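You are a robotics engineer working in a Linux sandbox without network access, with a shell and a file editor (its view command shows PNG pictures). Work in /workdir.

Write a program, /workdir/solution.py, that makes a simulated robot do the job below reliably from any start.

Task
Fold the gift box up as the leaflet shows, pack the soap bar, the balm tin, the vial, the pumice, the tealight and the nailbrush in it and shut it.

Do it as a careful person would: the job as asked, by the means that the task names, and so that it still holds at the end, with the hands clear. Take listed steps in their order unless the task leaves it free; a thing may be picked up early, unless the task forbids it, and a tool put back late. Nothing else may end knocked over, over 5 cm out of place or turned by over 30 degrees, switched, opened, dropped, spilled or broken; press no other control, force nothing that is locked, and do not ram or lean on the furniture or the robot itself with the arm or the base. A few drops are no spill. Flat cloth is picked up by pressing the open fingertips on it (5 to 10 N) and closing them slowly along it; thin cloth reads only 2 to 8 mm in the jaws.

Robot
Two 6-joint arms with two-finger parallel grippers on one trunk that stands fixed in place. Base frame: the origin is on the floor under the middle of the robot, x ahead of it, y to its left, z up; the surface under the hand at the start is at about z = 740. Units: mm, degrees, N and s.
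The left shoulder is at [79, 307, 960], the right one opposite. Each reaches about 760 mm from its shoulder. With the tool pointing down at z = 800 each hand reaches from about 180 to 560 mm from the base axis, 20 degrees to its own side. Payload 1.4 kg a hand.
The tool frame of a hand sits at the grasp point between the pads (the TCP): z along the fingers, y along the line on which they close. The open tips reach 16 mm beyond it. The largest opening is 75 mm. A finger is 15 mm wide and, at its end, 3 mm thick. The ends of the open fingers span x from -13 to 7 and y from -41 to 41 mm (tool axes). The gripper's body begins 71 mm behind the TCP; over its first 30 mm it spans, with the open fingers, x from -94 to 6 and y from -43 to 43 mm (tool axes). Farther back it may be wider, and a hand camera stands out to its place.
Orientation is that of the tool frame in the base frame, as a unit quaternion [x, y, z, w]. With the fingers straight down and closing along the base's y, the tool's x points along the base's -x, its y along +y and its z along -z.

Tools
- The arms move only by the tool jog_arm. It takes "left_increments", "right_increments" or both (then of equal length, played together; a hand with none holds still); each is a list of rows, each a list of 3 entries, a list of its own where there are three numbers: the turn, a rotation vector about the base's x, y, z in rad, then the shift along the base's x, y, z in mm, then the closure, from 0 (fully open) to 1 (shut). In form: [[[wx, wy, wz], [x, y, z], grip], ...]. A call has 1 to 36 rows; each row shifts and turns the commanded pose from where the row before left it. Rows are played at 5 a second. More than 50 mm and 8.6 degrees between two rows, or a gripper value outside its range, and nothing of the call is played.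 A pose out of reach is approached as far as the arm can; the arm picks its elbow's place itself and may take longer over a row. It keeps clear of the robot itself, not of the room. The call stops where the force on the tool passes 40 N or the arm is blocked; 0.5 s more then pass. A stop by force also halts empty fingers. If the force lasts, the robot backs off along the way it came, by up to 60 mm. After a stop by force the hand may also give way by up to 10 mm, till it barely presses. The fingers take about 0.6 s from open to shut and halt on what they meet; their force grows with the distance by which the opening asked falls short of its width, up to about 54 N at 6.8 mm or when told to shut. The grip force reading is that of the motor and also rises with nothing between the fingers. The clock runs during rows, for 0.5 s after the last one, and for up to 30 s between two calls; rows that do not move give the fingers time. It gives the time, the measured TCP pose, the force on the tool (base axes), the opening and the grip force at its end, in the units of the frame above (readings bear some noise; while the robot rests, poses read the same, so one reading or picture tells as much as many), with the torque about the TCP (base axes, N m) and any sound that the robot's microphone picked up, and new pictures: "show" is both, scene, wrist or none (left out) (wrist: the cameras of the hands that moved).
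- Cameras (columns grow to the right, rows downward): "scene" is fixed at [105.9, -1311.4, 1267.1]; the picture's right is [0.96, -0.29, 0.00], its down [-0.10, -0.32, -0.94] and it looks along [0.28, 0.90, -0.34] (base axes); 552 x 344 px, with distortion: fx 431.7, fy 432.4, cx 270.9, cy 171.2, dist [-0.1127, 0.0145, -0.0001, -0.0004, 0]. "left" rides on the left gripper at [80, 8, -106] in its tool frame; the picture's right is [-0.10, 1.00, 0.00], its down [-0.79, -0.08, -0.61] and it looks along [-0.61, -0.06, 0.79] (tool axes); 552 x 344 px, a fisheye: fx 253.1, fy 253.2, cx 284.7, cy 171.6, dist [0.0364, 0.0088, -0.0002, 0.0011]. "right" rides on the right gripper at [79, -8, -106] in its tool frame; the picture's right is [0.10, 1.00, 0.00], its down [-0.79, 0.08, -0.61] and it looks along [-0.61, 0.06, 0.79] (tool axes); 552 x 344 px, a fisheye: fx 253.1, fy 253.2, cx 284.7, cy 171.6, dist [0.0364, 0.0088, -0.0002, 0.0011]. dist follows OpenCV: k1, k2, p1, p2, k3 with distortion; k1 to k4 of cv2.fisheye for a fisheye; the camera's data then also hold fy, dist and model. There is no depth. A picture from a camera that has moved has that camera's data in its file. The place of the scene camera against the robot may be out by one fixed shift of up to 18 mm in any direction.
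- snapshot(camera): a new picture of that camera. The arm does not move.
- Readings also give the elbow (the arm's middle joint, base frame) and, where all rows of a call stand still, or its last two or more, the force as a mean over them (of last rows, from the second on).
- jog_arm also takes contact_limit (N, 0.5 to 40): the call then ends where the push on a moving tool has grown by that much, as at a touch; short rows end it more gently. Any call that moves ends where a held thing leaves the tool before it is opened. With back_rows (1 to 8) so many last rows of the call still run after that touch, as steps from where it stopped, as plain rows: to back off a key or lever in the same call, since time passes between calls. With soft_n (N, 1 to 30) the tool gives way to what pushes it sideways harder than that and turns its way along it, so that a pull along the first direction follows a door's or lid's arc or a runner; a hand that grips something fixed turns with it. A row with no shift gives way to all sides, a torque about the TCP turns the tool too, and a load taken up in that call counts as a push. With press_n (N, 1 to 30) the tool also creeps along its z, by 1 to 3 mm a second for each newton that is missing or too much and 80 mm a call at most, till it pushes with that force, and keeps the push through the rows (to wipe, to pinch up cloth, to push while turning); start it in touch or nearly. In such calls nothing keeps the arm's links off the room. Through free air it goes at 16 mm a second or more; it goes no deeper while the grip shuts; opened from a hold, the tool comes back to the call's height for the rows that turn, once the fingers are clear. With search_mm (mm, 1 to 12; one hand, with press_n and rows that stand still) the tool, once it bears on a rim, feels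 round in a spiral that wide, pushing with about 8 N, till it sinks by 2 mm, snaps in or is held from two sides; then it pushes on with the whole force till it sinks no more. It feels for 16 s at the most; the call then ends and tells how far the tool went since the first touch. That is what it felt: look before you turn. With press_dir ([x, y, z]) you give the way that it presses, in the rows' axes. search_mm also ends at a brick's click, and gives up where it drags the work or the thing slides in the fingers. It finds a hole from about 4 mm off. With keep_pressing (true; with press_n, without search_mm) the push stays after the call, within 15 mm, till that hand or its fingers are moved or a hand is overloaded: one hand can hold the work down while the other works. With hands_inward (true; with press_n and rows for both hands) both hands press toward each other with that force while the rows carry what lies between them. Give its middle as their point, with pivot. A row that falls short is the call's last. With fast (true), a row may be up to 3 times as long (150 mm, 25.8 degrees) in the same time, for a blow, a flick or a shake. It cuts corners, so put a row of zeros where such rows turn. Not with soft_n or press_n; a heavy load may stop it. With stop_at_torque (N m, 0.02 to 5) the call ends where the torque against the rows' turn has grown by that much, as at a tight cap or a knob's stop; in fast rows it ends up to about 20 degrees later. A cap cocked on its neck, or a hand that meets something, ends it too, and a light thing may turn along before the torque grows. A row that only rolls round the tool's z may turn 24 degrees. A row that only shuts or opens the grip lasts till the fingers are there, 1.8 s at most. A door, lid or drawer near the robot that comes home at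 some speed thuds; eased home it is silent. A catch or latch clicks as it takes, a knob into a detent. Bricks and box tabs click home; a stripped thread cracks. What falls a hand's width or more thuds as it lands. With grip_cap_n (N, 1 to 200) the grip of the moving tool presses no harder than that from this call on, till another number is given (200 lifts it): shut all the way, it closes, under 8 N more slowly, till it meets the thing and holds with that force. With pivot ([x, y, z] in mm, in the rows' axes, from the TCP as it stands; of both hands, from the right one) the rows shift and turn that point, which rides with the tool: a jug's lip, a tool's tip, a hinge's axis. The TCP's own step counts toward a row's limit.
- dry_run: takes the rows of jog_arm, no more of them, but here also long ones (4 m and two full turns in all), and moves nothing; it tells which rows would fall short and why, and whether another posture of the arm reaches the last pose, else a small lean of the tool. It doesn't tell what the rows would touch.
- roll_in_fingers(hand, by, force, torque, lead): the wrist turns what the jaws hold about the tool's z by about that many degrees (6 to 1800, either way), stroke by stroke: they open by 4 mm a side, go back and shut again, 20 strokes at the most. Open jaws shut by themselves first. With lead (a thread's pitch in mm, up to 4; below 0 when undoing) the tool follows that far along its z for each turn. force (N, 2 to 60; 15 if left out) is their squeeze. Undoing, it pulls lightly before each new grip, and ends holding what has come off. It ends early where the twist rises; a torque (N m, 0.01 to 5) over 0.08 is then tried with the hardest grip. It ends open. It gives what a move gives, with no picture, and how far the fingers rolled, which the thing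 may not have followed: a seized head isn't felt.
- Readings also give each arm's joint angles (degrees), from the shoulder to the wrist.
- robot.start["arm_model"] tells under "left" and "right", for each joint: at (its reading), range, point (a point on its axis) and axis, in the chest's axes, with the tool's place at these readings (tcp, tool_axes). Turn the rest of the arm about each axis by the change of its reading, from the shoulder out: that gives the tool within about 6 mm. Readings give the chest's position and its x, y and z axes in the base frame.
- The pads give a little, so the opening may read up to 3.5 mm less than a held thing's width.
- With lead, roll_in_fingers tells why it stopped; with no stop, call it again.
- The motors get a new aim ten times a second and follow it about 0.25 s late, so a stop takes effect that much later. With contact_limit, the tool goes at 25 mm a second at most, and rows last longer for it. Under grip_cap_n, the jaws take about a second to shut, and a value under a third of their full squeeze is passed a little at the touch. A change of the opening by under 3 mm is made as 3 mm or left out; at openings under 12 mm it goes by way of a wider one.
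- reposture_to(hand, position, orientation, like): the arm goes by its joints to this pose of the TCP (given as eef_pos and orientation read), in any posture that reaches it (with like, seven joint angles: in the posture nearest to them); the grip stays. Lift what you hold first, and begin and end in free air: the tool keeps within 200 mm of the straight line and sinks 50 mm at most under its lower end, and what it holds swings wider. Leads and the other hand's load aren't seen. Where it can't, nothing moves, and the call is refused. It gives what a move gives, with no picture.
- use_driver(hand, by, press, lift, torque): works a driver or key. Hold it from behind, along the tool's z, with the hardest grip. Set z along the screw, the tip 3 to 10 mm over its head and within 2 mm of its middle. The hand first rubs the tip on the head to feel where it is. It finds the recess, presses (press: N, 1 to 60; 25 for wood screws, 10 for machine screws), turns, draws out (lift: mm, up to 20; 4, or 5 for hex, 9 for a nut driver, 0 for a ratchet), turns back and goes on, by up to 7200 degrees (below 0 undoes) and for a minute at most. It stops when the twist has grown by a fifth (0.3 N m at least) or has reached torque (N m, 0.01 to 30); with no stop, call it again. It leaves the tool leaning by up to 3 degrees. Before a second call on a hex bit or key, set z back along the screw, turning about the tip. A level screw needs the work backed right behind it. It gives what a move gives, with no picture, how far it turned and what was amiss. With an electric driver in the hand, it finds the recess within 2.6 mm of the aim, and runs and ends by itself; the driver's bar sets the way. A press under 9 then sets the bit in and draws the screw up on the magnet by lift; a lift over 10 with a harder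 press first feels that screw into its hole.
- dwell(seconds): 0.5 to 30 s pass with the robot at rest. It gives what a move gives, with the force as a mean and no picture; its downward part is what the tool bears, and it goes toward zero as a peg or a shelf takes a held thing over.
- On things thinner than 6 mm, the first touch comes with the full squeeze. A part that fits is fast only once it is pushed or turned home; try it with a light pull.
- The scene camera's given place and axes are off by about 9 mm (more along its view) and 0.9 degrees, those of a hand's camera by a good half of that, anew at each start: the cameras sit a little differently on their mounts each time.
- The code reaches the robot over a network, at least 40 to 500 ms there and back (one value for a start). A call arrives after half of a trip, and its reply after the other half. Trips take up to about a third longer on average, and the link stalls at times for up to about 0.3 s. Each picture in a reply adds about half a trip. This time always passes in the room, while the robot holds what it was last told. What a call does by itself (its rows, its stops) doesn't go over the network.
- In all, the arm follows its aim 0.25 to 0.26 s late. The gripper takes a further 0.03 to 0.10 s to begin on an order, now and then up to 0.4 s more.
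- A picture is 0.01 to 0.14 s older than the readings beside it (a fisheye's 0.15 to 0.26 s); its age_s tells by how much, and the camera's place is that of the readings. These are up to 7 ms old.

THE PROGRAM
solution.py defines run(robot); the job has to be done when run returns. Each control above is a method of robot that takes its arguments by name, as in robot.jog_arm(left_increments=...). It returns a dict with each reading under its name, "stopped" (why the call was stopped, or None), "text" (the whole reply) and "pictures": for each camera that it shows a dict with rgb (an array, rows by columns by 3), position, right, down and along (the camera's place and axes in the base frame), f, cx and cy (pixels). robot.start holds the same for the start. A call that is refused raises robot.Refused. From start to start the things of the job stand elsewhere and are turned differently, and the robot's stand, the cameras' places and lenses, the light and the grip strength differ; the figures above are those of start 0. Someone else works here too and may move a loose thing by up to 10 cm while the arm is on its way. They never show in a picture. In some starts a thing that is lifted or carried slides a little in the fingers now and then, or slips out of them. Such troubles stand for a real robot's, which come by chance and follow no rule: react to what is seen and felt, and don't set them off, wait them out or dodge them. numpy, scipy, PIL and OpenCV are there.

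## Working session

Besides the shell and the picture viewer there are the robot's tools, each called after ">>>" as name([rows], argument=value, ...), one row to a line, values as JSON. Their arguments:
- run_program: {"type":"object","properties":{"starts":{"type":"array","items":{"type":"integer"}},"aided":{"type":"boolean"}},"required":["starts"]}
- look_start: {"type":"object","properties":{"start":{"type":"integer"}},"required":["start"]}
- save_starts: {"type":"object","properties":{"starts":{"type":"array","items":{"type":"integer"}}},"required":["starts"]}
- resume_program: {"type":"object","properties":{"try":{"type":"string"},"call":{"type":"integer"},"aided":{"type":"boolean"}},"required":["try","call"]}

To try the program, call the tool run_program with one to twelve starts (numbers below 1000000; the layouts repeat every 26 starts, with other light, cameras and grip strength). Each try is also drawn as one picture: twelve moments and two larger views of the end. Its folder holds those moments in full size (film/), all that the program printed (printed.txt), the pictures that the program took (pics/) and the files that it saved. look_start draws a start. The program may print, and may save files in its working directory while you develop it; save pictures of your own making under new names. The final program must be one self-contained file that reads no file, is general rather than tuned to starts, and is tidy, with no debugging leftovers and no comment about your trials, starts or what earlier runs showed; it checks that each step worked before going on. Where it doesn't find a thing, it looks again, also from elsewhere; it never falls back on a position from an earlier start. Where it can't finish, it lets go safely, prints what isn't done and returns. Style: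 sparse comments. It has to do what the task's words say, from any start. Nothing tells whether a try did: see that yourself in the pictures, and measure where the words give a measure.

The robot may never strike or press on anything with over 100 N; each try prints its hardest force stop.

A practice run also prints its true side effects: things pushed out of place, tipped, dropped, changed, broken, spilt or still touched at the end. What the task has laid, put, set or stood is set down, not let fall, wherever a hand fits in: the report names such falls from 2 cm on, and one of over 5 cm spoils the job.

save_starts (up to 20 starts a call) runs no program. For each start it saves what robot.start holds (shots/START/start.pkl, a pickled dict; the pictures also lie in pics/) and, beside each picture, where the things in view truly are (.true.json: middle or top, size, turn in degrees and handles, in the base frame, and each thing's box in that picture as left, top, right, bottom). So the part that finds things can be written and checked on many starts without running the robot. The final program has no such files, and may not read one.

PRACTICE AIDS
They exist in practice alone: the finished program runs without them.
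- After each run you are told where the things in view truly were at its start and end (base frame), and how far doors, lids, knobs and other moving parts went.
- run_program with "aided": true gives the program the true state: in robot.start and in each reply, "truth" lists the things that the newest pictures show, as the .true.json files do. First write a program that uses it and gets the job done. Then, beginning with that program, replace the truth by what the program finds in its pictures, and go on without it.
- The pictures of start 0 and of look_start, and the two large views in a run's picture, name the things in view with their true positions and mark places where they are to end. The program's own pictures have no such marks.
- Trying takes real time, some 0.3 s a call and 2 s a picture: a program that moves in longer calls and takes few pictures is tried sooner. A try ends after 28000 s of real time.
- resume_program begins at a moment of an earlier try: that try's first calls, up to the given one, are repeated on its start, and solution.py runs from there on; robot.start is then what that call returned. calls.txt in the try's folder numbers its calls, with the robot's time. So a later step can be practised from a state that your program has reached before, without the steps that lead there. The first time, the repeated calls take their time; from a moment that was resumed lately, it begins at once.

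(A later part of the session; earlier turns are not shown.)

```bash
cd /workdir && cat src/g_look.py src/g_survey.py
```

```text
# ---------------------------------------------------------------- looking

# The table as a grid of cells: rows along x, columns along y.
CELL = 4.0
GRID = np.stack(np.meshgrid(np.arange(0, 1000, CELL), np.arange(-760, 760, CELL), indexing="ij"), -1)
# A hand picture with the joint angles that it was taken at.
Shot = namedtuple("Shot", "arm q pic")
# Views of the blank in postures like those of the work: target u and v, distance, yaw, pitch and sideways lean.
BLANK_VIEWS = ((60, 0, 340, -70, 0, 0), (-110, -30, 220, -105, 0, 0), (0, 60, 220, -35, 0, 35),
               (200, 0, 240, 0, 30, 0), (170, 60, 240, 0, 15, 30), (0, 60, 220, 105, 0, 0))


def from_above(pic, camera, xy, z):
    """A picture's colours at places on a level plane, and which of them it shows from steeply enough."""
    d = np.concatenate([xy, np.full(xy.shape[:-1] + (1,), z)], -1) - camera[0]
    uv = pic.pixels(d @ camera[1])
    rgb = cv2.remap(cv2.GaussianBlur(pic.rgb, (0, 0), 0.7), *uv.astype(np.float32).transpose(2, 0, 1), cv2.INTER_LINEAR)
    return rgb, pic.holds(uv) & (uv[..., 1] < 245) & (unit(d)[..., 2] < -0.42)


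def stamp(outlines, yaw, size):
    """Outlines turned by yaw and drawn as grid cells round the middle of a square."""
    mask = np.zeros((2 * size + 1,) * 2, np.uint8)
    for outline in outlines:
        cv2.fillPoly(mask, [np.rint(16 * ((outline @ rz(yaw)[:2, :2].T)[:, ::-1] / CELL + size)).astype(np.int32)], 1, shift=4)
    return mask


def best_match(votes, outlines, yaws):
    """Where outlines lie on cells that vote for them, with a rim of cells against: (share of agreement, place and yaw)."""
    size, found = int(max(np.linalg.norm(o, axis=1).max() for o in outlines) / CELL) + 8, []
    for yaw in yaws:
        mask = stamp(outlines, yaw, size)
        kernel = 2.0 * mask - cv2.dilate(mask, np.ones((13, 13)))
        score = cv2.filter2D(votes.astype(np.float32), -1, kernel, borderType=cv2.BORDER_CONSTANT) / np.abs(kernel).sum()
        found.append((score.max(), vec(*GRID[np.unravel_index(score.argmax(), score.shape)], yaw)))
    return max(found, key=lambda f: f[0])


class Looker(Mover):
    """Finds things with the hands' cameras."""

    def __init__(self, robot):
        super().__init__(robot)
        self.shots = []
        self.balance = {hand: white_balance(robot.start["pictures"][hand]) for hand in HANDS}

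    def photograph(self, arm, goal=None):
        if goal is not None:
            self.travel(arm, goal, 0.0)
        self.wait(1.3)
        pic = develop(self.robot.snapshot(camera=arm.name)["pictures"][arm.name], self.balance[arm.name])
        self.shots.append(Shot(arm, arm.q - BACKLASH * arm.trend, pic))
        return pic

    def votes(self, judge, z=TABLE):
        """The mean over the pictures of what judge says of each cell's colour; 0 is no opinion."""
        total, count = 0.0, 1e-6
        for arm, q, pic in self.shots:
            rgb, shown = from_above(pic, arm.camera(q=q), GRID, z)
            vote = judge(rgb, pic) * shown
            total, count = total + vote, count + np.abs(vote)
        return total / count

    def view_aim(self, arm, target, far, yaw, pitch, lean=0.0):
        """An aim from which the hand's camera has a point of the box frame in the clear part of its picture."""
        out = heading(self.to_world(target)[0] - arm.points[0]) - self.box[2]
        R = rz(out) @ ry(-pitch) @ rx(-arm.side * lean) @ rz(yaw) @ DOWN
        return Aim(target - far * R @ arm.mount[1] @ unit(vec(0, -0.3, 1)), R, arm.mount[0], 0.0)

    def view(self, arm, target, far, yaw, pitch, lean=0, shun=()):
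        """The possible view that is nearest to the one asked for, and its yaw."""
        def aims(far, yaw, pitch, lean):
            aim = self.view_aim(arm, target, far, yaw, pitch, lean)
            if any(abs(yaw - y) < 40 for y in shun) or aim.at[2] - target[2] < 0.55 * far:
                return []
            fingers = self.fingers(aim)
            return [aim] if min(self.gap_to_box(fingers, self.angles), self.gap_to_room(fingers)) > 25 else []

        other = self.other(arm)
        views = by_cost((far + vec(-40, 0, 60), far, 0.3), (range(-105, 106, 35), yaw, 0.4), (range(-15, 46, 15), pitch, 1),
                        (np.unique([0, lean / 2, lean]), lean, 1.2))
        view = self.choose(arm, views, aims, enough=20, avoid=self.bulk(other) if other.exit else None)
        return aims(*view)[0], view[1]

    def find_box(self):
        """Look over the table till the box is seen."""
        self.shots, frames = [], fold_frames(self.angles)
        outlines = [(flat @ frames[name][0].T + frames[name][1])[:, :2] for name, flat in BORDERS.items()]
        for inward, lift, pitch in ((38, 10, 0), (15, 0, 10), (55, 0, 20)):
            for arm in self.arms.values():
                self.learn_mount(arm, self.photograph(arm, vec(inward, lift, 85, 95 - lift - pitch, 90, 0)))
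                self.photograph(arm, vec(inward - 45, lift, 85, 90 - lift - pitch, 90, 0))
            votes = self.votes(lambda rgb, pic: is_card(rgb) - 1.0 * is_ground(rgb))
            share, box = best_match(votes, outlines, range(-90, 91, 5))
            if share > 0.45:
                self.box = box
                self.forget_box(12, 3)
                return
        raise Trouble("the box is not to be seen")

    def calibrate(self):
        """Learn each arm's errors from views of the flat blank."""
        for arm in self.arms.values():
            s, good, bad = arm.side, 0, 0
            for u, v, far, yaw, pitch, lean in BLANK_VIEWS * 2:
                pic = self.photograph(arm, self.view(arm, vec(u, s * v, 0), far, s * yaw, pitch, lean)[0])
                self.learn_mount(arm, pic)
                good, bad = (good + 1, 0) if self.see_box(arm, pic) else (good, bad + 1)
                self.saw(arm, pic, {})
                if good == len(BLANK_VIEWS):
                    break
                if bad == 2:
                    self.find_box()
            else:
                raise Trouble(f"the {arm.name} hand's camera does not make out the flat box")

    def look(self, arm, target, loose, far):
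        """Find the box's place and its loose creases (name: spread), from another side if need be."""
        if not self.other(arm).exit:
            self.park(self.other(arm))
        tried, (mm, deg) = [], (35, 9) if self.upset else (10, 4)
        for attempt in range(5):
            if attempt == 3:
                self.find_box()
                self.park(self.other(arm))
                tried, mm, deg = [], 20, 6
            aim, yaw = self.view(arm, target, far, -35 * arm.side, 0, shun=tried)
            pic, before, fits = self.photograph(arm, aim), self.belief, []
            tried.append(yaw)
            for afresh in (False, True):
                if afresh:
                    self.glimpse_box(arm, pic, loose, mm, deg)
                self.forget_box(6, 2)
                fit = self.see_box(arm, pic, {name: 4 for name in loose})
                if fit and fit["share"] > 0.7 - 0.06 * attempt:
                    fits.append((fit["count"] * fit["share"], fit, self.belief))
                self.belief = before
            if fits:
                _, self.last_fit, self.belief = max(fits, key=lambda f: f[0])
            self.saw(arm, pic, loose)
            if fits:
                self.upset = False
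                return self.last_fit
        raise Trouble("the box does not look as it should")

    def saw(self, *a):
        pass


# ---------------------------------------------------------------- the things to pack

COLOURS = dict(cream=(245, 243, 228), green=(140, 185, 146), orange=(245, 196, 122), yellow=(228, 203, 145), label=(238, 215, 207),
               white=(242, 240, 240), grey=(210, 207, 199), lilac=(242, 214, 252), bristle=(122, 114, 98), wood=(208, 179, 132))
# Sizes, the height of its pattern, the least match that counts, and the pattern's parts: colour, place, length, width (0: a disc).
Thing = namedtuple("Thing", "long wide high mark least parts")
THINGS = {
    "soap bar": Thing(55, 36, 19, 19, 0.28, (("cream", 0, 55, 35), ("green", 0, 24, 35))),
    "balm tin": Thing(41, 41, 18, 18, 0.4, (("orange", 0, 38, 0),)),
    "vial": Thing(61, 30, 18, 17, 0.34, (("yellow", 6, 45, 27), ("label", 6, 29, 16), ("white", -24, 14, 15))),
    "pumice": Thing(56, 36, 19, 14, 0.5, (("grey", 0, 55, 35),)),
    "tealight": Thing(38, 38, 16, 15, 0.55, (("lilac", 0, 38, 0),)),
    "nailbrush": Thing(62, 28, 19, 15, 0.42, (("bristle", 0, 56, 22),)),
}
BOARD, BOARD_TOP = vec(130, 60), TABLE + 8
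# Where a thing lies (x, y and the height that it rests on), its heading, and how well its pattern matched.
Spot = namedtuple("Spot", "at turn score")


def likeness(rgb, colour, white):
    """How much each colour is like a named one, from 0 to 1, in a picture that clips at white."""
    seen = np.minimum(rgb, white)
    gain = (seen[..., 1] + 1) / min(COLOURS[colour][1], white[1])
    (red, blue), (red0, blue0) = tints(seen), tints(np.minimum(np.multiply.outer(gain, COLOURS[colour]), white))
    light = np.log(gain) / np.where(gain > 1, 0.28, 0.8 if colour == "bristle" else 0.4)
    return np.exp(-((red - red0) ** 2 + (blue - blue0) ** 2) / (2 * 0.1 ** 2) - light ** 2 / 2).astype(np.float32)


def square(middle, reach, cell):
    steps = np.arange(-round(reach / cell), round(reach / cell) + 1) * cell
    return np.stack(np.meshgrid(steps, steps, indexing="ij"), -1) + middle


def edge_ways(layers, cell, faint):
    """For each cell a vector at twice its edge's heading, of about unit length unless the edge is faint."""
    gx, gy = np.gradient(ndimage.gaussian_filter(layers, (0, 1.5 / cell, 1.5 / cell)), cell, axis=(1, 2))
    ways = ((gx + 1j * gy) ** 2).sum(0) / ((gx ** 2 + gy ** 2).sum(0) + faint ** 2)
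    return np.dstack([ways.real, ways.imag]).astype(np.float32)


@lru_cache(maxsize=None)
def pattern(name, yaw, cell):
    """Kernels for a thing's edges and for each of its coloured parts."""
    along, across = np.moveaxis(square(0, 38, cell) @ rz(yaw)[:2, :2], -1, 0)
    masks = []
    for _, at, long, wide in THINGS[name].parts:
        out = np.maximum(np.abs(along - at) - long / 2, np.abs(across) - wide / 2) if wide else np.hypot(along - at, across) - long / 2
        inside = np.clip(0.5 - out / cell, 0, 1).astype(np.float32)
        masks = [mask * (1 - inside) for mask in masks] + [inside]
    ways = edge_ways(np.array(masks), cell, 0.3)
    return ways / np.linalg.norm(ways, axis=-1).sum(), [mask / mask.sum() for mask in masks]


def match_thing(name, pic, camera, middle, reach, cell, yaws, taken):
    thing, best, places = THINGS[name], Spot(middle, 0, 0), square(middle[:2], reach, cell)
    rgb, shown = from_above(pic, camera, square(middle[:2], reach + 38, cell), middle[2] + thing.mark)
    ways = edge_ways(np.array([*tints(rgb), 0.5 * np.log(rgb.mean(-1) + 20)]), cell, 0.012) * shown[..., None]
    likes = [likeness(rgb, part[0], pic.white) * shown for part in thing.parts]
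    free = np.all([np.linalg.norm(places - at[:2], axis=-1) > 25 for at in taken], 0)
    for yaw in yaws if thing.long > thing.wide else (0,):
        edges, masks = pattern(name, int(yaw), cell)
        colours = np.maximum([cv2.matchTemplate(like, mask, cv2.TM_CCORR) for like, mask in zip(likes, masks)], 0)
        score = cv2.matchTemplate(ways, edges, cv2.TM_CCORR) * colours.prod(0) ** (0.4 / len(masks)) * free
        if score.max() > best.score:
            best = Spot(vec(*places[np.unravel_index(score.argmax(), score.shape)], middle[2]), yaw, score.max())
    return best


def spot_thing(name, pic, camera, middle, reach, taken):
    """The best match for a thing within reach of a place, lying at that place's height and not on places taken."""
    rough = match_thing(name, pic, camera, middle, reach, 2, range(0, 360, 12), taken)
    return match_thing(name, pic, camera, rough.at, 4, 1, rough.turn + np.arange(-10, 11, 2), taken)


def corners(half):
    return half * vec((1, 1), (-1, 1), (-1, -1), (1, -1))


class Surveyor(Looker):
    """Knows where the boards, the things on them and whatever else is on the table lie."""

    def __init__(self, robot):
        super().__init__(robot)
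        self.boards, self.spots = [], {}

    def find_boards(self):
        wood = self.votes(lambda rgb, pic: (likeness(rgb, "wood", pic.white) > 0.5) - 1.0 * is_table(rgb), BOARD_TOP)
        self.boards = []
        for _ in range(2):
            share, at = best_match(wood, [corners(BOARD)], range(0, 180, 2))
            if share > 0.35:
                self.boards.append(Block(at[:2], at[2], BOARD, BOARD_TOP))
                wood[beyond(self.boards[-1], GRID) < 0] = -1

    def find_clutter(self):
        """Blocks round all that stands on the table besides the blank, the boards and the things."""
        votes = self.votes(lambda rgb, pic: is_table(rgb) - 0.02 * (is_ground(rgb) | is_card(rgb)))
        parts = ndimage.label(ndimage.binary_opening(votes > 0, iterations=2))[0]
        table = np.argwhere(parts == np.bincount(parts[parts > 0]).argmax())
        top = cv2.fillConvexPoly(np.zeros(votes.shape, np.uint8), cv2.convexHull(table[:, ::-1].astype(np.int32)), 1)
        flat = (GRID - self.box[:2]) @ rz(self.box[2])[:2, :2]
        known = [outside(name, flat) for name in PANELS] + [beyond(block, GRID) for block in self.boards]
        known += [np.linalg.norm(GRID - spot.at[:2], axis=-1) - 35 for spot in self.spots.values()]
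        parts, count = ndimage.label(ndimage.binary_opening((votes < 0) & (top > 0) & (np.min(known, 0) > 10), iterations=3))
        blocks = []
        for k in range(1, count + 1):
            at, size, angle = cv2.minAreaRect(GRID[parts == k].astype(np.float32))
            half = vec(*size) / 2 + 4
            blocks += [Block(vec(*at), angle, half, TABLE + 45), Block(vec(*at), angle, np.maximum(half - 25, 0), TABLE + min(120, 2 * min(half)))]
        return blocks

    def in_tray(self, at, margin=0):
        return (np.abs(self.to_box(at)[0][:2] - (2, 0)) < vec(72, 103) - margin).all()

    def spot_things(self, arm, pic, middle, reach):
        """Note the things that a picture shows near a place, and name them."""
        camera, seen = arm.camera(), []

        def find(name):
            taken = [self.spots[n].at for n in seen]
            spot = spot_thing(name, pic, camera, vec(*middle[:2], TABLE + 5), reach, taken)
            around = square(spot.at[:2], 44, 4)
            rgb = from_above(pic, camera, around, BOARD_TOP)[0][np.linalg.norm(around - spot.at[:2], axis=-1) > 36]
            wood = (likeness(rgb, "wood", pic.white) > 0.5).mean() > 0.3
            height = TABLE + CARD if self.in_tray(spot.at) else BOARD_TOP if wood else TABLE
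            spot = spot_thing(name, pic, camera, vec(*spot.at[:2], height), 8, taken)
            moved = np.linalg.norm((spot.at - self.spots[name].at)[:2]) if name in self.spots else 50
            return spot.score / THINGS[name].least * np.interp(moved, (10, 20, 130, 200), (1.4, 1, 1, 0.8)), spot

        found = {name: find(name) for name in THINGS}
        while found and found[name := max(found, key=lambda n: found[n][0])][0] > 1:
            self.set_spot(name, found.pop(name)[1])
            seen.append(name)
            found.update({n: find(n) for n, (_, spot) in found.items() if np.linalg.norm((spot.at - self.spots[name].at)[:2]) < 25})
        self.spotted(arm, pic, {**{n: f[1] for n, f in found.items()}, **{n: self.spots[n] for n in seen}}, seen)
        return seen

    def spotted(self, *a):
        pass

    def set_spot(self, name, spot):
        thing, self.spots[name] = THINGS[name], spot
        self.blocks[name] = Block(spot.at[:2], spot.turn, vec(thing.long, thing.wide) / 2, spot.at[2] + thing.high)

    def nearest_arm(self, at):
        return self.left if at[1] > self.box[1] / 2 else self.right

    def look_for_things(self, arm, place, far, reach, shun=()):
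        if self.in_tray(place, -60):
            self.park(self.other(arm))
        aim, yaw = self.view(arm, self.to_box(vec(*place[:2], BOARD_TOP + 10))[0], far, 0, 0, shun=shun)
        return self.spot_things(arm, self.photograph(arm, aim), place, reach), yaw

    def search(self, names, near):
        """Look for things near a place first, then over the box, then all over the table, with either camera."""
        places = sorted((vec(x, y, TABLE) for x in (300, 450, 600) for y in range(-525, 526, 150)), key=lambda p: np.linalg.norm(p[:2] - near[:2]))
        looks = [(self.nearest_arm(p), p) for p in [near, *places[:4], self.to_world(np.zeros(3))[0], *places[4:]]]
        looks.insert(3, (self.other(looks[0][0]), near))
        for arm, place in looks:
            try:
                names = set(names) - set(self.look_for_things(arm, place, 290, 150)[0])
            except Trouble:
                continue
            if not names:
                return
        raise Trouble("not to be found: " + ", ".join(sorted(names)))

    def survey(self):
        self.blocks["unknown"] = Block(WORK[:2], 0, vec(900, 900), TABLE + 30)
        self.find_box()
        self.calibrate()
        self.find_boards()
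        for board in self.boards:
            self.look_for_things(self.nearest_arm(board.at), vec(*board.at, TABLE), 290, 130)
        missing = [name for name in THINGS if name not in self.spots]
        if missing:
            bare = min(self.boards or [TRUNK], key=lambda b: sum(beyond(b, spot.at[:2]) < 0 for spot in self.spots.values()))
            self.search(missing, vec(*bare.at, TABLE))
        del self.blocks["unknown"]
        self.blocks.update(enumerate(self.boards + self.find_clutter()))
```

```bash
cd /workdir && sed -n 1,330p src/h_fold.py
```

```text
# ---------------------------------------------------------------- folding

TAG = {1: "L", -1: "R"}
SIDE = 49.4
TUCKS = 120, 130, 140


def grasp(name, u, v, way, flip):
    """A grip on a panel by its faces: the fingertips at the flat place (u, v), pointing along the heading way."""
    z, y = vec(cos(way), sin(way), 0), vec(0, 0, flip)
    return name, vec(u, v, CARD / 2), np.array([np.cross(y, z), y, z]).T


def upright_grasp(name, s, u, w, lean, facing=1):
    """A grip from above on a side or an ear, w over the table, leaning toward +u, the slanted edge facing +u or -u."""
    return grasp(name + TAG[s], u, s * (104.9 + w), -s * (90 + lean), -s * facing)


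def gripping(hold, shape, back=0.0, grip=None):
    name, at, R = hold
    Q, t = fold_frames(shape)[name]
    return Aim(Q @ (at - back * R[:, 2]) + t, Q @ R, TIP, grip, shape=shape)


def raised(aim, mm, **changes):
    return aim._replace(at=aim.at + mm * UP, **changes)


def carried(aim, Q, about, shift=(0, 0, 0)):
    return aim._replace(at=Q @ (aim.at - about) + about + shift, R=Q @ aim.R)


def prying(s, u, e, a, along=0, across=0, out=0, up=0):
    """A fingertip's corner on a side's edge at the angle a, the hand rocked toward +u (e = 1) or -u as the edge rises."""
    roll, yaw, lean = (np.interp(a, (0, 2.5, 4.5, 7), turns) for turns in ((-2, 8, 16, 23), (5, 5, -1, -1), (8, 8, 14, 18)))
    ray, normal = vec(0, s * cos(a), sin(a)), vec(0, -s * sin(a), cos(a))
    return Aim(vec(u, s * 106.4, 0.5 + up) + (SIDE + out) * ray, rx(-s * lean) @ rz(s * e * yaw) @ ry(e * roll) @ DOWN,
               vec(7.5 * e - 0.5, s * 25, 16), closure(50), across * normal - along * ray)


def springs_to(held):
    """Where a crease comes to rest after it was held at an angle."""
    return max(0.0, 0.62 * held - 5.5)


class Folder(Surveyor):
    def arm_at(self, s):
        return self.left if s > 0 else self.right

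    def shape(self, **angles):
        return {**self.angles, **angles}

    @contextmanager
    def held_at(self, shape):
        """Plan for a shape that the box keeps only while a hand holds it so."""
        rest, self.angles = self.angles, shape
        try:
            yield
        finally:
            self.angles = rest

    def pry(self, arm, u, e):
        """Lift a flat side's edge with one corner of a fingertip, rocking the tip so that its other corner stays low."""
        def rocked(*step, **more):
            return prying(arm.side, u, e, *step, **more)

        def braced(aims, step, **options):
            drags = [self.pressing._replace(push=self.pressing.push - 0.3 * aim.push * (1, 1, 0)) for aim in aims]
            self.together({arm: aims, self.holder: drags}, step, **options)

        self.move(arm, [rocked(0, out=6, up=h) for h in (16, 5)], 14, rest=1)
        self.settle(arm)
        self.move(arm, [rocked(0, 0, -0.5, out=6), rocked(0, 1, -1), rocked(0, 3, -2), rocked(0, 5, -1.5)], 3, rest=1)
        self.tell("squeezed", arm, rocked(0).point)
        for stage in (((1, 5, -0.7), (2.5, 5.5, 0), (4.5, 6.5, 0.7)), ((7, 7, 2.3), (10, 7, 4.2)), ((15, 7, 4.8), (25, 7, 5), (38, 6.5, 5))):
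            aims = [rocked(*step) for step in stage]
            braced(aims, 2, rest=1)
            self.tell("pried", arm, aims[-1].point)
            if arm.side * self.lag(arm, aims[-1])[1] < -14:
                braced([rocked(stage[-1][0], out=-10, up=16), rocked(0, out=8, up=30)], 8)
                return False
        braced([rocked(26, 2, 1), rocked(20, out=8), rocked(20, out=12, up=8)], 6)
        return True

    def fold_side(self, s):
        """Pry a side up a little, get a finger under it and swing it well past upright."""
        arm, name, out = self.arm_at(s), "side" + TAG[s], vec(0, s, 0)

        def finger(r, a=0, up=0, along=0, across=0):
            R, ray, normal = tool(0, lean, s * 12), out * cos(a) + UP * sin(a), UP * cos(a) - out * sin(a)
            return Aim(vec(u, s * 106.4, 0.5 + up) + r * ray, R, low_corner(R, s * 25), closure(50), across * normal - along * ray)

        def swing(a, force):
            return finger(38, a, across=force)._replace(shape=self.shape(**{name: a}))

        def rocking(u, e):
            return [prying(s, u, e, 0, out=8, up=62), prying(s, u, e, 0, 5), prying(s, u, e, 10, 7, 4), prying(s, u, e, 38, 7, 5)]

        def outline(option):
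            nonlocal lean
            lean = option
            return rocking(u, e) + [swing(90, 3), swing(165, 9)]

        u, e = self.choose(arm, by_cost(((20, 0, -20, -40, -55), 0, 1), ((-1, 1), -1, 8)), rocking, enough=10)
        lean, = self.prepare(arm, by_cost((range(-45, 16, 5), 10 * e, 1)), outline, [(u, -s * 28), (u, -s * 45)], 18)
        self.note(arm, (0, (u, e), None))
        if self.angles[name] < 13 and not any(self.pry(arm, u + shift, e) for shift in (0, 4, -4, 0)):
            raise Trouble("the finger slips off the side's edge")
        self.move(arm, [finger(SIDE + 6, up=h) for h in (14, 1)], 8)
        self.move(arm, [finger(SIDE, a, -14, 7 - a / 10, 4.2) for a in np.linspace(21, 70, 7)], 7)
        self.tell("up", arm, swing(0, 0).point)
        self.move(arm, [swing(a, a / 18) for a in range(75, 166, 15)], 10)
        self.wait(6)
        self.tell("over", arm)
        bent = np.linalg.norm(arm.pushing(swing(0, 0).point)) > 7
        self.move(arm, [swing(a, f) for a, f in ((145, 2), (120, 0), (95, 0), (75, 0))] + [finger(15, up=68)], 16)
        if bent:
            self.angles.update({name: 90, "fear" + TAG[s]: -18, "bear" + TAG[s]: -18})

    def astride(self, hold, shape, width, back=0.0):
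        """The grip for a shape, opened and shifted so that the panel as it stands is midway between the fingers."""
        (name, at, R), aim = hold, gripping(hold, shape, back, closure(width))
        Q, t = fold_frames(self.angles)[name]
        across = [(Q @ (at + R @ (x, 0, -h)) + t - aim.at) @ aim.R[:, 1] for x, h in ((7, 0), (-8, 0), (7, 24), (-32, 24))]
        return aim._replace(at=aim.at + aim.R[:, 1] * (max(across) + min(across)) / 2)

    def take_hold(self, holds, shape, width=60, back=42):
        """Grip panels {arm: grasp}, which brings them to the shape."""
        for arm, hold in holds.items():
            self.travel(arm, self.astride(hold, shape, width, back), alone=bool(self.other(arm).exit), rest=0)
        self.together({arm: [self.astride(hold, shape, width)] for arm, hold in holds.items()}, 10, rest=1)
        self.settle(*holds, within=3)
        self.together({arm: [self.astride(hold, shape, 24), gripping(hold, shape, grip=closure(14)), gripping(hold, shape, grip=SHUT)]
                       for arm, hold in holds.items()}, 5, rest=2)
        for arm, hold in holds.items():
            arm.hold = gripping(hold, shape)
            arm.exit = [self.astride(hold, shape, 45), self.astride(hold, shape, 45, back)]
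        for arm, hold in holds.items():
            self.tell("hold " + hold[0], arm)
            self.expect(arm, 0.8, 13, "the card")

    def hold_sides(self, arms, options, moves=lambda: ()):
        """Grip each arm's own side by the first option (u, lean, ...) that lets it carry the box through moves(...)."""
        shape = self.shape(sideL=88, sideR=88)

        def room(arm, u, lean, *rest):
            hold = upright_grasp("side", arm.side, u, 18, lean)
            aim = gripping(hold, shape, grip=SHUT)
            aims = [self.astride(hold, shape, 60, 42), aim] + [carried(aim, *move)._replace(shape=FLAT) for move in moves(*rest)]
            ears = self.gap_to_box(self.fingers(aim, closure(45)), shape, ("floor", hold[0]))
            return min(12, ears + 2, self.rate(arm, aims, least=2)[0])

        best = -np.inf, None
        for option in options:
            best = max(best, (min(room(arm, *option) for arm in arms), option), key=lambda b: b[0])
            if best[0] >= 12:
                break
        self.note(arms[0], (max(best[0], -99), best[1], None))
        self.need(arms[0], best[0])
        self.leave(*arms)
        self.take_hold({arm: upright_grasp("side", arm.side, best[1][0], 18, best[1][1]) for arm in arms}, shape)
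        self.angles.update({"side" + TAG[arm.side]: 89.0 for arm in arms})
        return best[1][2:]

    def box_gap(self, box):
        """How far the box at a place keeps from all else on the table."""
        P = rim_points(fold_frames(self.angles), RIM[::2])[0] @ rz(box[2]).T + (*box[:2], TABLE)
        balls = np.c_[P, np.zeros(len(P))]
        lying = [block for block in self.blocks.values() if block is not TRUNK and not self.in_tray(vec(*block.at, TABLE))]
        return min(gap_to_blocks(balls, lying), gap_to_blocks(balls[P[:, 2] > TABLE + 10], [TRUNK]), P[:, 0].min() - 110)

    def box_way(self, goal):
        """Places to slide the box through to a goal, or None."""
        least = min(5, self.box_gap(self.box) - 1)
        for *shift, part in by_cost(((-30, -15, 0), 0, 1), ((-30, -15, 0, 15, 30), 0, 1), ((0, 0.5, 1), 0.5, 20)):
            via = np.r_[(self.box + goal)[:2] / 2 + shift, self.box[2] + part * (goal - self.box)[2]]
            way = [*np.linspace(self.box, via, 5)[1:], *np.linspace(via, goal, 5)[1:]]
            if all(self.box_gap(box) > least for box in way):
                return way

    def slide_box(self, way):
        moves = [(rz(box[2] - self.box[2]), np.zeros(3), self.to_box(vec(*box[:2], TABLE))[0]) for box in way]
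        arms = list(self.arms.values())
        self.hold_sides(arms, by_cost(((-20, 0), 0, 0.5), ((-40, -25, -10, 5), -10, 1)), lambda: moves[1::2])
        self.together({arm: [carried(arm.hold, *move) for move in moves] for arm in arms}, 8, rest=2)
        self.box = way[-1]
        self.settle(*arms)
        self.leave(*arms)

    def make_room(self, x, steps, enough, slack):
        """Slide the box toward x ahead, in the middle, till one of the steps has room; gives that step and whether the box moved."""
        def cost(box):
            return np.linalg.norm((box - (x, 0, 0)) * (1, 0.4, 2))

        grid = by_cost((x + np.arange(-40, 41, 5), x, 1), (range(-180, 181, 10), 0, 0.4), (range(-20, 21, 5), 0, 2))
        free = (box for box in grid if self.box_gap(box) > 6 and self.box_way(box))
        first, tried, best = next(free, self.box), [], (-np.inf, None, None)
        for box in chain([self.box] if cost(self.box) < cost(first) + slack else [], [first], free, [self.box]):
            if len(tried) < 12 and all(np.abs((box - other) / (9, 25, 4)).max() > 1 for other in tried) or box is self.box:
                tried.append(box)
                for step in steps:
                    best = max(best, (self.rehearse(step, box), box, step), key=lambda b: b[0])
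                    self.tell(f"rehearsed {box} {best[0]:.0f}")
                    if best[0] >= enough:
                        break
            if best[0] >= enough or len(tried) >= 12:
                break
        room, box, step = best
        if step is None:
            raise Trouble("there is no place on the table where the hands have room")
        moved = box is not self.box
        if moved:
            self.slide_box(self.box_way(box))
        return step, moved

    def tilt(self, e):
        """With both sides in the hands, rock the tray over its front (e = -1) or back crease, so the table bends that wall."""
        def move(a, ahead):
            return ry(e * a), vec(e * 76.6, 0, CARD / 2), vec(np.interp(a, (5, 50), (0, ahead)), 0, 0)

        if e < 0:
            options = by_cost(((-15, 0, 15), 0, 0.2), ((0, 10, 20), 10, 0.3), ((55, 65, 70, 75), 75, 2), ((40, 70, 100), 40, 0.1))
        else:
            options = by_cost(((-15, 0, 15), 0, 0.2), ((-45, -35, -25), -30, 0.3), ((32, 36, 40, 44), 42, 2), ((0,), 0, 0))
        arms = list(self.arms.values())
        top, ahead = self.hold_sides(arms, options, lambda top, ahead: [move(a, ahead) for a in np.linspace(0, top, 4)[1:]])
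        angles = np.linspace(0, top, 7)
        self.together({arm: [carried(arm.hold, *move(a, ahead))._replace(push=-1.5 * UP) for a in angles[1:]] for arm in arms}, 5)
        self.wait(5)
        self.tell("tilted", self.right)
        self.together({arm: [carried(arm.hold, *move(a, ahead)) for a in angles[-2::-1]] for arm in arms}, 6, rest=2)
        self.angles["front" if e < 0 else "back"] = springs_to(top)
        self.leave(*arms)

    def fold_ear(self, s, e, most, end):
        """Turn an ear in by strokes of the wrist, far enough that it springs back to the angle end."""
        arm, name = self.arm_at(s), ("fear" if e < 0 else "bear")
        others = self.bulk(self.other(arm))

        def shape(a):
            return self.shape(**{name + TAG[s]: a, "side" + TAG[s]: 88})

        def hold(facing, lean):
            return upright_grasp(name, s, e * (73.2 + (32 if facing == e else 46)), 32, e * lean, facing)

        def opening(a):
            return 50 if a > 70 else 65

        def stroke(facing, lean):
            """The first and last angle in reach."""
            g, start = hold(facing, lean), self.angles[name + TAG[s]]

            def fits(a, *backs):
                aims = [self.astride(g, shape(a), opening(a), back) for back in backs] + [gripping(g, shape(a), grip=SHUT)]
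                return self.rate(arm, aims, others, least=4)[0] > 4

            first = last = next((a for a in start + np.arange(0, 31, 5) if fits(a, 32, 0)), None)
            while last is not None and last < most and fits(min(most, last + 5)):
                last = min(most, last + 5)
            return (-1 if first is None else last - 0.1 * abs(lean) - 0.1 * (first - start)), first, last, facing, lean

        for _ in range(3):
            score, first, last, *option = max(stroke(facing, lean) for facing in (e, -e) for lean in (0, -12, 12))
            self.note(arm, (score, (first or 0, last or 0, *option), None))
            if score < self.angles[name + TAG[s]] + 20:
                break
            g = hold(*option)
            self.take_hold({arm: g}, shape(first), opening(first), 32)
            self.tell("ear", arm)
            self.move(arm, [gripping(g, shape(a)) for a in np.linspace(first, last, 2 + int((last - first) / 12))[1:]], 6)
            self.wait(5 if last > most - 8 else 2)
            self.tell("held", arm)
            self.expect(arm, 0.8, 6, "the ear")
            rest = max(first, min(end, springs_to(last) + 6))
            self.move(arm, [gripping(g, shape(a)) for a in np.linspace(last, rest, 6)[1:]], 6)
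            self.angles[name + TAG[s]] = min(end, springs_to(last))
            arm.exit = [self.astride(g, shape(rest), 32, back) for back in (0, 32)]
            self.leave(arm)
            self.tell("off")
            if last > most - 8:
                return
        raise Trouble("an ear is out of reach")

    def roll_front(self, arm):
        """Push the front wall up, then roll the inner wall over the ears between the fingers."""
        def axes(lean_u, lean_v):
            R = tool(-90 * arm.side, lean_u, arm.side * lean_v)
            return R, np.sign(R[0, 1])

        def raising(a, f, v, lean_u, lean_v, gap=0):
            (R, inward), shape = axes(lean_u * max(0, 1 - a / 90), lean_v), self.shape(front=a)
            at = on_panel(shape, "inner", -180.5, v, 0.5) - (gap, 0, 0)
            return Aim(at, R, vec(-0.5, inward * 5.3, 3), SHUT, f * vec(cos(15), 0, sin(15)), shape)

        def jaws(outer, inner, w, push, v, lean_u, lean_v):
            R, inward = axes(0, lean_v)
            width = max(0, inner - outer)
            return Aim(vec(inner, v, w), R, low_corner(R, inward * (width / 2 + 1e-3)), closure(width), push)

        def rolling(a, f, *option):
            top = np.clip(a - 12, a / 2, 90)
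            shape = self.shape(front=90, top=top, inner=a - top)
            Q, t = fold_frames(shape)["inner"]
            u, _, w = Q @ vec(-166, 0, 0) + t - (np.interp(a, (80, 100), (3, 0)), 0, 0)
            return jaws(np.interp(a, (30, 75), (-82, -89)), u, w, f * vec(max(0, Q[0, 2]), 0, Q[2, 2]), *option)._replace(shape=shape)

        start = self.angles["front"]

        def outline(*option):
            first = [raising(start, 0, *option, gap=8), raising(60, 3, *option)] if start < 80 else [rolling(10, 0, *option)]
            return [raised(first[0], 25), *first, rolling(10, 5, *option), rolling(90, 7, *option), rolling(170, 7, *option)]

        options = by_cost((arm.side * vec(20, 40, 59), 50 * arm.side, 0.2), ((-10, 0, 10, 22), -10, 1), ((0, 12), 0, 1))
        option = self.prepare(arm, options, outline, [(20, -arm.side * 45), (45, -arm.side * 60)], 18)
        if start < 80:
            self.move(arm, [raising(start, 0, *option, gap) for gap in (8, 0)], 8)
            self.move(arm, [raising(a, 3.5 - a / 60, *option) for a in np.linspace(start + 5, 90, 7)], 7, rest=2)
        self.tell("front up", arm)
        self.move(arm, [rolling(a, 4.5, *option) for a in range(15, 106, 15)], 5)
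        self.tell("rolling", arm, rolling(105, 0, *option).point)
        self.insist(arm, [jaws(outer, -35, w, -f * UP, *option) for outer, w, f in ((-87, 32, 7), (-81, 19, 8), (-78.5, 8, 8), (-78.5, 8, 2))], 5, rest=1)
        self.tell(f"rolled w{arm.width:.1f}", arm)
        for inner in (-46, -58):
            self.insist(arm, [jaws(-78.3, inner, 7, -2 * UP, *option)], 3, rest=2)
            self.tell(f"closing w{arm.width:.1f}", arm)
        pinch = jaws(-73.3, -73.3, 7, 0 * UP, *option)
        self.insist(arm, [pinch], 3, rest=3)
        self.tell(f"pinched w{arm.width:.1f}", arm)
```

```bash
cd /workdir && sed -n 331,600p src/h_fold.py
```

```text
        self.expect(arm, 5.5, 12, "the doubled wall")
        self.angles.update(front=90, top=90, inner=90, sideL=90, sideR=90, fearL=90, fearR=90)
        self.lock_front(arm, pinch._replace(point=pinch.point * (1, 0, 1)))

    def lock_front(self, arm, pinch):
        """While one hand pinches the rolled wall, the other presses it down till its tabs click into the floor."""
        other = self.other(arm)

        def aims(v, yaw, lean):
            R, at = tool(other.side * yaw, 0, other.side * lean), vec(-71.5, other.side * v, 52)
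            return [Aim(at + 40 * UP, R, TIP, SHUT), Aim(at + 7 * UP, R), Aim(at, R, push=-3 * UP), Aim(at, R, push=-20 * UP)]

        options = by_cost(((60, 80, 92), 60, 0.3), ((-50, -25, 0, 25, 50), 0, 0.4), ((5, 15, 25, 35), 10, 0.8))
        option = self.choose(other, options, aims, enough=16, avoid=self.bulk(arm, closure(20)))
        self.note(other, (self.rate(other, aims(*option), self.bulk(arm, closure(20)))[0], option, None))
        down = aims(*option)
        self.travel(other, down[0], alone=True)
        self.move(other, down[1:2], 10, rest=1)
        self.settle(other)
        self.move(other, down[2:], 4, rest=1)
        self.tell("pressed", other)
        for grip, cap in ((SHUT, 7), (closure(16), 7), (SHUT, 25), (SHUT, 7), (closure(16), 7), (SHUT, 200), (SHUT, 7)):
            if self.clicks > 1 and cap > 7:
                break
            self.insist(arm, [pinch._replace(grip=grip)], 3, rest=5, grip_cap_n=cap)
            self.tell(f"eased w{arm.width:.1f}", other)
        self.move(arm, [pinch._replace(grip=closure(36))], rest=2, grip_cap_n=200)
        self.tell("open", other)
        self.move(other, down[2::-1], 8)
        self.move(arm, [raised(pinch, 60, grip=None)], 14)

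    def hold_wall(self, arm, avoid, shapes, force=5):
        """Grip the front wall or the hand's own side, clear of the other arm's sweep, and bear down on it."""
        def hold(side, along, lean, w):
            """The grasp, and how far back along the fingers its approach begins."""
            if side:
                return upright_grasp("side", arm.side, along, w, -lean), (64 - w) / cos(lean)
            name, at, R = grasp("front", -76.6 - w, -arm.side * along, -arm.side * lean, arm.side)
            return (name, at + (0, 0, 3.3), R), (64 - w) / cos(lean)

        def aims(*option):
            g, back = hold(*option)
            fingers = self.fingers(gripping(g, self.angles), closure(45))
            held = ("floor", g[0]) if option[0] else ("floor", "front", "top", "inner", "fearL", "fearR")
            clear = min(self.gap_to_box(fingers, shape, held) for shape in shapes) > 6
            return [gripping(g, self.angles, back, closure(45)), gripping(g, self.angles, 0, SHUT)] if clear else []

        options = by_cost(((0, 1), 1, 5), ((-75, -60, -45, -30, -15), -45, 0.3), ((0, 15, 30, 45, 55, 60), 15, 0.6), ((20, 33), 20, 1.5))
        option = self.choose(arm, options, aims, enough=12, avoid=avoid, shapes=shapes)
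        self.note(arm, (self.rate(arm, aims(*option), avoid, shapes)[0], option, None))
        g, back = hold(*option)
        self.take_hold({arm: g}, self.angles, 45, back)
        self.move(arm, [arm.hold._replace(push=-force * UP)])
        arm.exit.insert(0, arm.hold)

    def raise_lid(self, arm):
        """Slip the fingers under a wing from the side and swing the back wall and the lid up."""
        s, name = arm.side, "wing" + TAG[arm.side]

        def push(a, f, yaw, lean_u, lean_v, out=0):
            lid = np.interp(a, (0, 98, 135), (0, 8, 45))
            shape, R = self.shape(back=a - lid, lid=lid), tool(s * yaw, lean_u, s * lean_v)
            Q, t = fold_frames(shape)[name]
            at = Q @ vec(205, s * 126, 0) + t
            X = (at + FINGER_SKIN @ R.T - t) @ Q
            at = at - Q[:, 2] * X[outside(name, X[:, :2]) < 0, 2].max() + (0, s * out, 0)
            return Aim(np.maximum(at, (0, -np.inf, 5)), R, TIP, SHUT, f * (Q[:, 2] - vec(0, s * max(0, cos(a)), 0)), shape)

        start = self.angles["back"] + self.angles["lid"]

        def outline(*pose):
            under = push(start - 5, 0, *pose, out=28)
            return [under._replace(at=under.at + (0, s * 12, 50), shape=None), under._replace(shape=None),
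                    *[push(a, 1.5, *pose) for a in (start, 60, 90, 126)]]

        pose = self.choose(arm, by_cost((range(-60, 41, 20), 0, 0.3), ((-15, 0, 15), 0, 1), ((35, 45, 55), 45, 1)), outline)
        aims = outline(*pose)
        self.note(arm, (self.rate(arm, aims)[0], pose, None))
        self.leave(arm)
        self.travel(arm, aims[0])
        self.hold_wall(self.other(arm), self.rate(arm, aims)[1], [aim.shape for aim in aims[2:]])
        self.move(arm, [aims[1]._replace(at=aims[1].at + 12 * UP)], 12, rest=1)
        self.settle(arm)
        self.move(arm, [aims[1], push(start - 5, 0, *pose)], 4)
        self.tell("under", arm)
        self.move(arm, [push(a, 2.5, *pose) for a in np.linspace(start + 10, 126, 10)], 9)
        self.wait(10)
        self.tell("lid", arm)
        self.move(arm, [push(a, 0, *pose) for a in (110, 90, 70, 50)] + [push(50, 0, *pose, out=45)], 14)
        self.angles.update(back=44, lid=12)
        self.tell("off")

    def hooking(self, hold, depth, shape):
        """Come down astride a panel of the leaning lid, draw it up to the shape with the rear finger, and grip it."""
        end, aims = gripping(hold, shape, grip=SHUT), []
        for t in np.linspace(0, 1, 5):
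            now = gripping(hold, {n: a + t * (shape[n] - a) for n, a in self.angles.items()})
            width, at = 66 - 42 * t, now.at + depth * (end.R - now.R)[:, 2]
            aims.append(now._replace(at=at, R=end.R, point=TIP + (0, np.sign(end.R[0, 1]) * width / 2, 0), grip=closure(width)))
        behind = aims[0]._replace(at=aims[0].at + (21, 0, 0))
        return [behind._replace(at=behind.at + (depth + 22) * UP), behind, *aims[1:], end._replace(grip=closure(14)), end]

    def turn_lid_panel(self, arm, options, make, enough):
        """Grip a wing or the flap and carry it through shapes, while the other hand holds the tray."""
        def outline(*option):
            hold, depth, shapes = make(*option)
            return self.hooking(hold, depth, shapes[0]) + [gripping(hold, shape, grip=SHUT) for shape in shapes[1:]]

        option = self.choose(arm, options, outline, enough=enough)
        (hold, depth, shapes), aims = make(*option), outline(*option)
        self.note(arm, (self.rate(arm, aims)[0], option, None))
        self.leave(self.other(arm))
        self.travel(arm, aims[0])
        self.hold_wall(self.other(arm), self.rate(arm, aims)[1], [shapes[0], shapes[-1]])
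        self.move(arm, aims[1:2], 10, rest=1)
        self.tell("behind", arm, aims[1].point)
        self.move(arm, aims[2:6], 8, rest=1)
        self.tell("drawn", arm, aims[5].point)
        self.move(arm, aims[6:8], 8, rest=2)
        self.tell("caught", arm)
        self.expect(arm, 0.8, 6, "the card")
        self.move(arm, aims[8:], 6)
        self.wait(5)
        self.tell("held", arm)
        self.expect(arm, 0.8, 6, "the card")
        name = hold[0]
        self.angles[name] = springs_to(shapes[-1][name])
        loose = {**shapes[-1], name: self.angles[name] + 4}
        self.move(arm, [gripping(hold, {**loose, name: a}) for a in np.linspace(shapes[-1][name], loose[name], 5)[1:]], 6)
        self.move(arm, [gripping(hold, loose, grip=closure(24))], rest=2)
        end = gripping(hold, self.angles)._replace(R=gripping(hold, loose).R)
        arm.exit = [end._replace(grip=closure(34)), end._replace(at=end.at - 45 * end.R[:, 2])]
        self.leave(arm)
        self.tell("off")

    def fold_wing(self, s):
        name = "wing" + TAG[s]

        def make(tilt, lid):
            shapes = [self.shape(**{name: a}, back=80, lid=lid, flap=min(0, 140 - a)) for a in np.linspace(0, 149, 9)]
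            return grasp(name, 234, s * 130, 180 + s * tilt, -s), 18, shapes

        self.turn_lid_panel(self.arm_at(s), by_cost(((32, 40, 48), 40, 1), ((10, 20, 30), 15, 0.5)), make, 9)

    def bend_flap(self, arm):
        def make(top, v, tilt, flip, first, last):
            path = np.linspace((min(85, first - 18), max(18, first - 85), 0), (last - 8, 8, top), 9)
            shapes = [self.shape(back=back, lid=lid, flap=flap) for back, lid, flap in path]
            return grasp("flap", 284, arm.side * v, 180 + arm.side * tilt, flip), 26, shapes

        self.turn_lid_panel(arm, by_cost(((115, 125, 135), 135, 3), ((0, 35), 35, 0.1), ((-15, 0, 15), 0, 0.3), ((-1, 1), 0, 0),
                                         ((95, 105, 115), 105, 0.4), ((38, 48, 58), 52, 0.6)), make, 20)

    def stop_behind(self, arm, avoid):
        """Plant the shut fingers on the table against the back wall, if there is room, so that the box cannot give way."""
        def aims(v, lean_u, lean_v):
            R = tool(90 * arm.side, lean_u, arm.side * lean_v)
            skin = FINGER_SKIN @ R.T
            at = vec(78 - skin[skin[:, 2] < SIDE, 0].min(), arm.side * v, 0)
            steps = ((30, 0, 45), (0, 0, 0)), ((30, 0, 9), (0, 0, 0)), ((0, 0, 7), (-1, 0, 0)), ((0, 0, 0), (-1, 0, -10))
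            return [Aim(at + shift, R, low_corner(R), SHUT, vec(*push)) for shift, push in steps]

        options = by_cost((range(0, 51, 10), 0, 0.3), ((10, 15, 20), 20, 1), ((10, 15, 20), 10, 0.5))
        room, option, _ = next(self.fitting(arm, options, aims, 12, avoid=avoid), (0, None, None))
        self.note(arm, (room, option, None))
        if room > 5:
            down = aims(*option)
            self.travel(arm, down[0], alone=True)
            arm.exit = [down[1]._replace(at=down[2].at), down[1], down[0]]
            self.move(arm, down[1:3], 6, rest=1)
            self.tell("behind", arm, down[0].point)
            self.move(arm, down[3:], 5, rest=1)
            self.tell("planted", arm, down[0].point)

    def shut_lid(self, arm):
        """Draw the lid over with one finger, pinch the flap in with the other, and press the lid home."""
        sprung, start, s = self.angles, min(165, self.angles["back"] + self.angles["lid"]), arm.side
        upright = max(start + 1, min(157, start + 1.22 * (90 - sprung["back"])))

        def push(a, f, v, slant, least, width=72, gap=0, slope=None):
            """The rear finger on the lid, which has turned by a in all; the fingers point down at a slope."""
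            back = np.interp(a, (start, upright), (sprung["back"], 90))
            shape = self.shape(back=back, lid=a - back)
            Q, t = fold_frames(shape)["lid"]
            slope = max(least, slope) if slope else np.interp(a, (60, 90, 103, 142, 157), (62, 52, 40, 38, 85))
            R = ry(slope) @ rz(-s * slant * np.interp(a, (142, 157), (1, 0))) @ np.array([(0, s, 0), (0, 0, s), (1, 0, 0)]).T
            over = np.interp(a, (103, 142), (16, 28))
            point, u = (vec(-0.5, s * width / 2, 16 - over), 270.5) if a < 142 else (vec(-0.5, s * width / 2, 16), 270.5 - over)
            down = np.interp(a, (start, start + 30, start + 45), (0.5, 1, 3)) * np.interp(a, (120, 150), (1, 0)) * (gap == 0)
            at = Q @ vec(u, s * v, 0) + t + R @ (0, s * min(8, gap), min(0, 8 - gap))
            return Aim(at, R, point, closure(width), f * Q[:, 2] - down * Q[:, 0], shape)

        def pinch(a, flap, f, *option):
            """Both fingertips equally far from the flap's crease, so that neither has to slide."""
            slope = max(option[2], 270 - a - flap / 2)
            return push(a, f, *option, 27 * sin(flap) / sin(flap + a + slope - 270), slope=slope)._replace(push=-f * UP)

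        held = np.linspace(start, 105, 7) if start < 90 else [start]
        free = [a for a in (112, 122, 132, 142, 150) if a > held[-1] + 3] + [157]

        def outline(*option):
            return [push(start, 0, *option, gap=60), *[push(a, 2, *option) for a in (*held, *free[-3:])],
                    pinch(169, 140, 3, *option), push(180, 15, *option, 60)]

        def above(aim):
            return self.lag(arm, aim)[2]

        def tucked(flap):
            self.insist(arm, [over], 5, rest=1)
            aims = [pinch(157, a, 1.8, *option) for a in (55, 75, 95, flap)] + [pinch(a, flap, 2.2, *option) for a in (163, 169)]
            self.insist(arm, aims[:4], 4, rest=1, grip_cap_n=25)
            self.tell("pinched", arm, aims[3].point)
            for stage in aims[4:], [pinch(169, flap + 15, 4, *option)]:
                self.insist(arm, stage, 4, rest=2)
                self.tell("low", arm, stage[-1].point)
                if above(stage[-1]) < 7:
                    return True
            self.insist(arm, [pinch(155, flap, 1, *option)], 5)

        def pressed_home():
            """A flap that has gone down outside the wall holds the lid up."""
            self.insist(arm, [push(170, 2.5, *option, 40, slope=66)], 5, rest=2, grip_cap_n=200)
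            lags = []
            for a, f in (171, 2.5), (176, 3), (180, 5), (180, 14):
                aim = push(a, f, *option, 60)
                self.insist(arm, [aim], 5, rest=2)
                lags.append(above(aim))
                self.tell(f"{a} {f} {above(aim):.0f}", arm, aim.point)
                if lags[-1] > min(12, lags[0] + 3) and start < 165:
                    return False
            return True

        option = self.choose(arm, by_cost(((15, 30, 45), 35, 0.3), ((0, 15, 30), 15, 0.5), ((42, 47, 52), 44, 1)), outline)
        aims, over, other = outline(*option), push(157, 1.5, *option), self.other(arm)
        self.note(arm, (self.rate(arm, aims)[0], option, None))
        self.travel(arm, aims[0])
        if len(held) > 1:
            self.hold_wall(other, self.rate(arm, aims[:len(held) + 1])[1], [aims[1].shape, aims[len(held)].shape])
        self.move(arm, [push(start, 0, *option, gap=8)], 9)
        self.move(arm, [push(start, 0, *option)], 4, rest=1)
        self.tell("on", arm, aims[1].point)
        self.move(arm, [push(a, min(1.5, (a - start) / 15), *option) for a in held], 7, rest=1)
        self.tell("drawn", arm, aims[len(held)].point)
        with self.held_at(aims[len(held)].shape):
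            self.park(other)
        if start < 165:
            self.angles = self.shape(back=springs_to(90), lid=springs_to(80))
            self.move(arm, [push(a, 1.8, *option) for a in free], 5, rest=2)
            self.tell("over", arm, over.point)
            if above(over) > 14:
                raise Trouble("a wing catches on a side")
            with self.held_at(over.shape):
                self.stop_behind(other, self.rate(arm, aims[-3:])[1])
                home = any(tucked(flap) and pressed_home() for flap in TUCKS)
                self.park(other)
            if not home:
                raise Trouble("the flap catches on the front wall")
        else:
            pressed_home()
        self.wait(8)
        self.move(arm, [push(180, 0, *option, 60, gap) for gap in (0, 20, 70)], 5)
        self.angles = self.shape(back=90, lid=90)
        self.tell("off", arm)

    def tell(self, *a):
        pass
```

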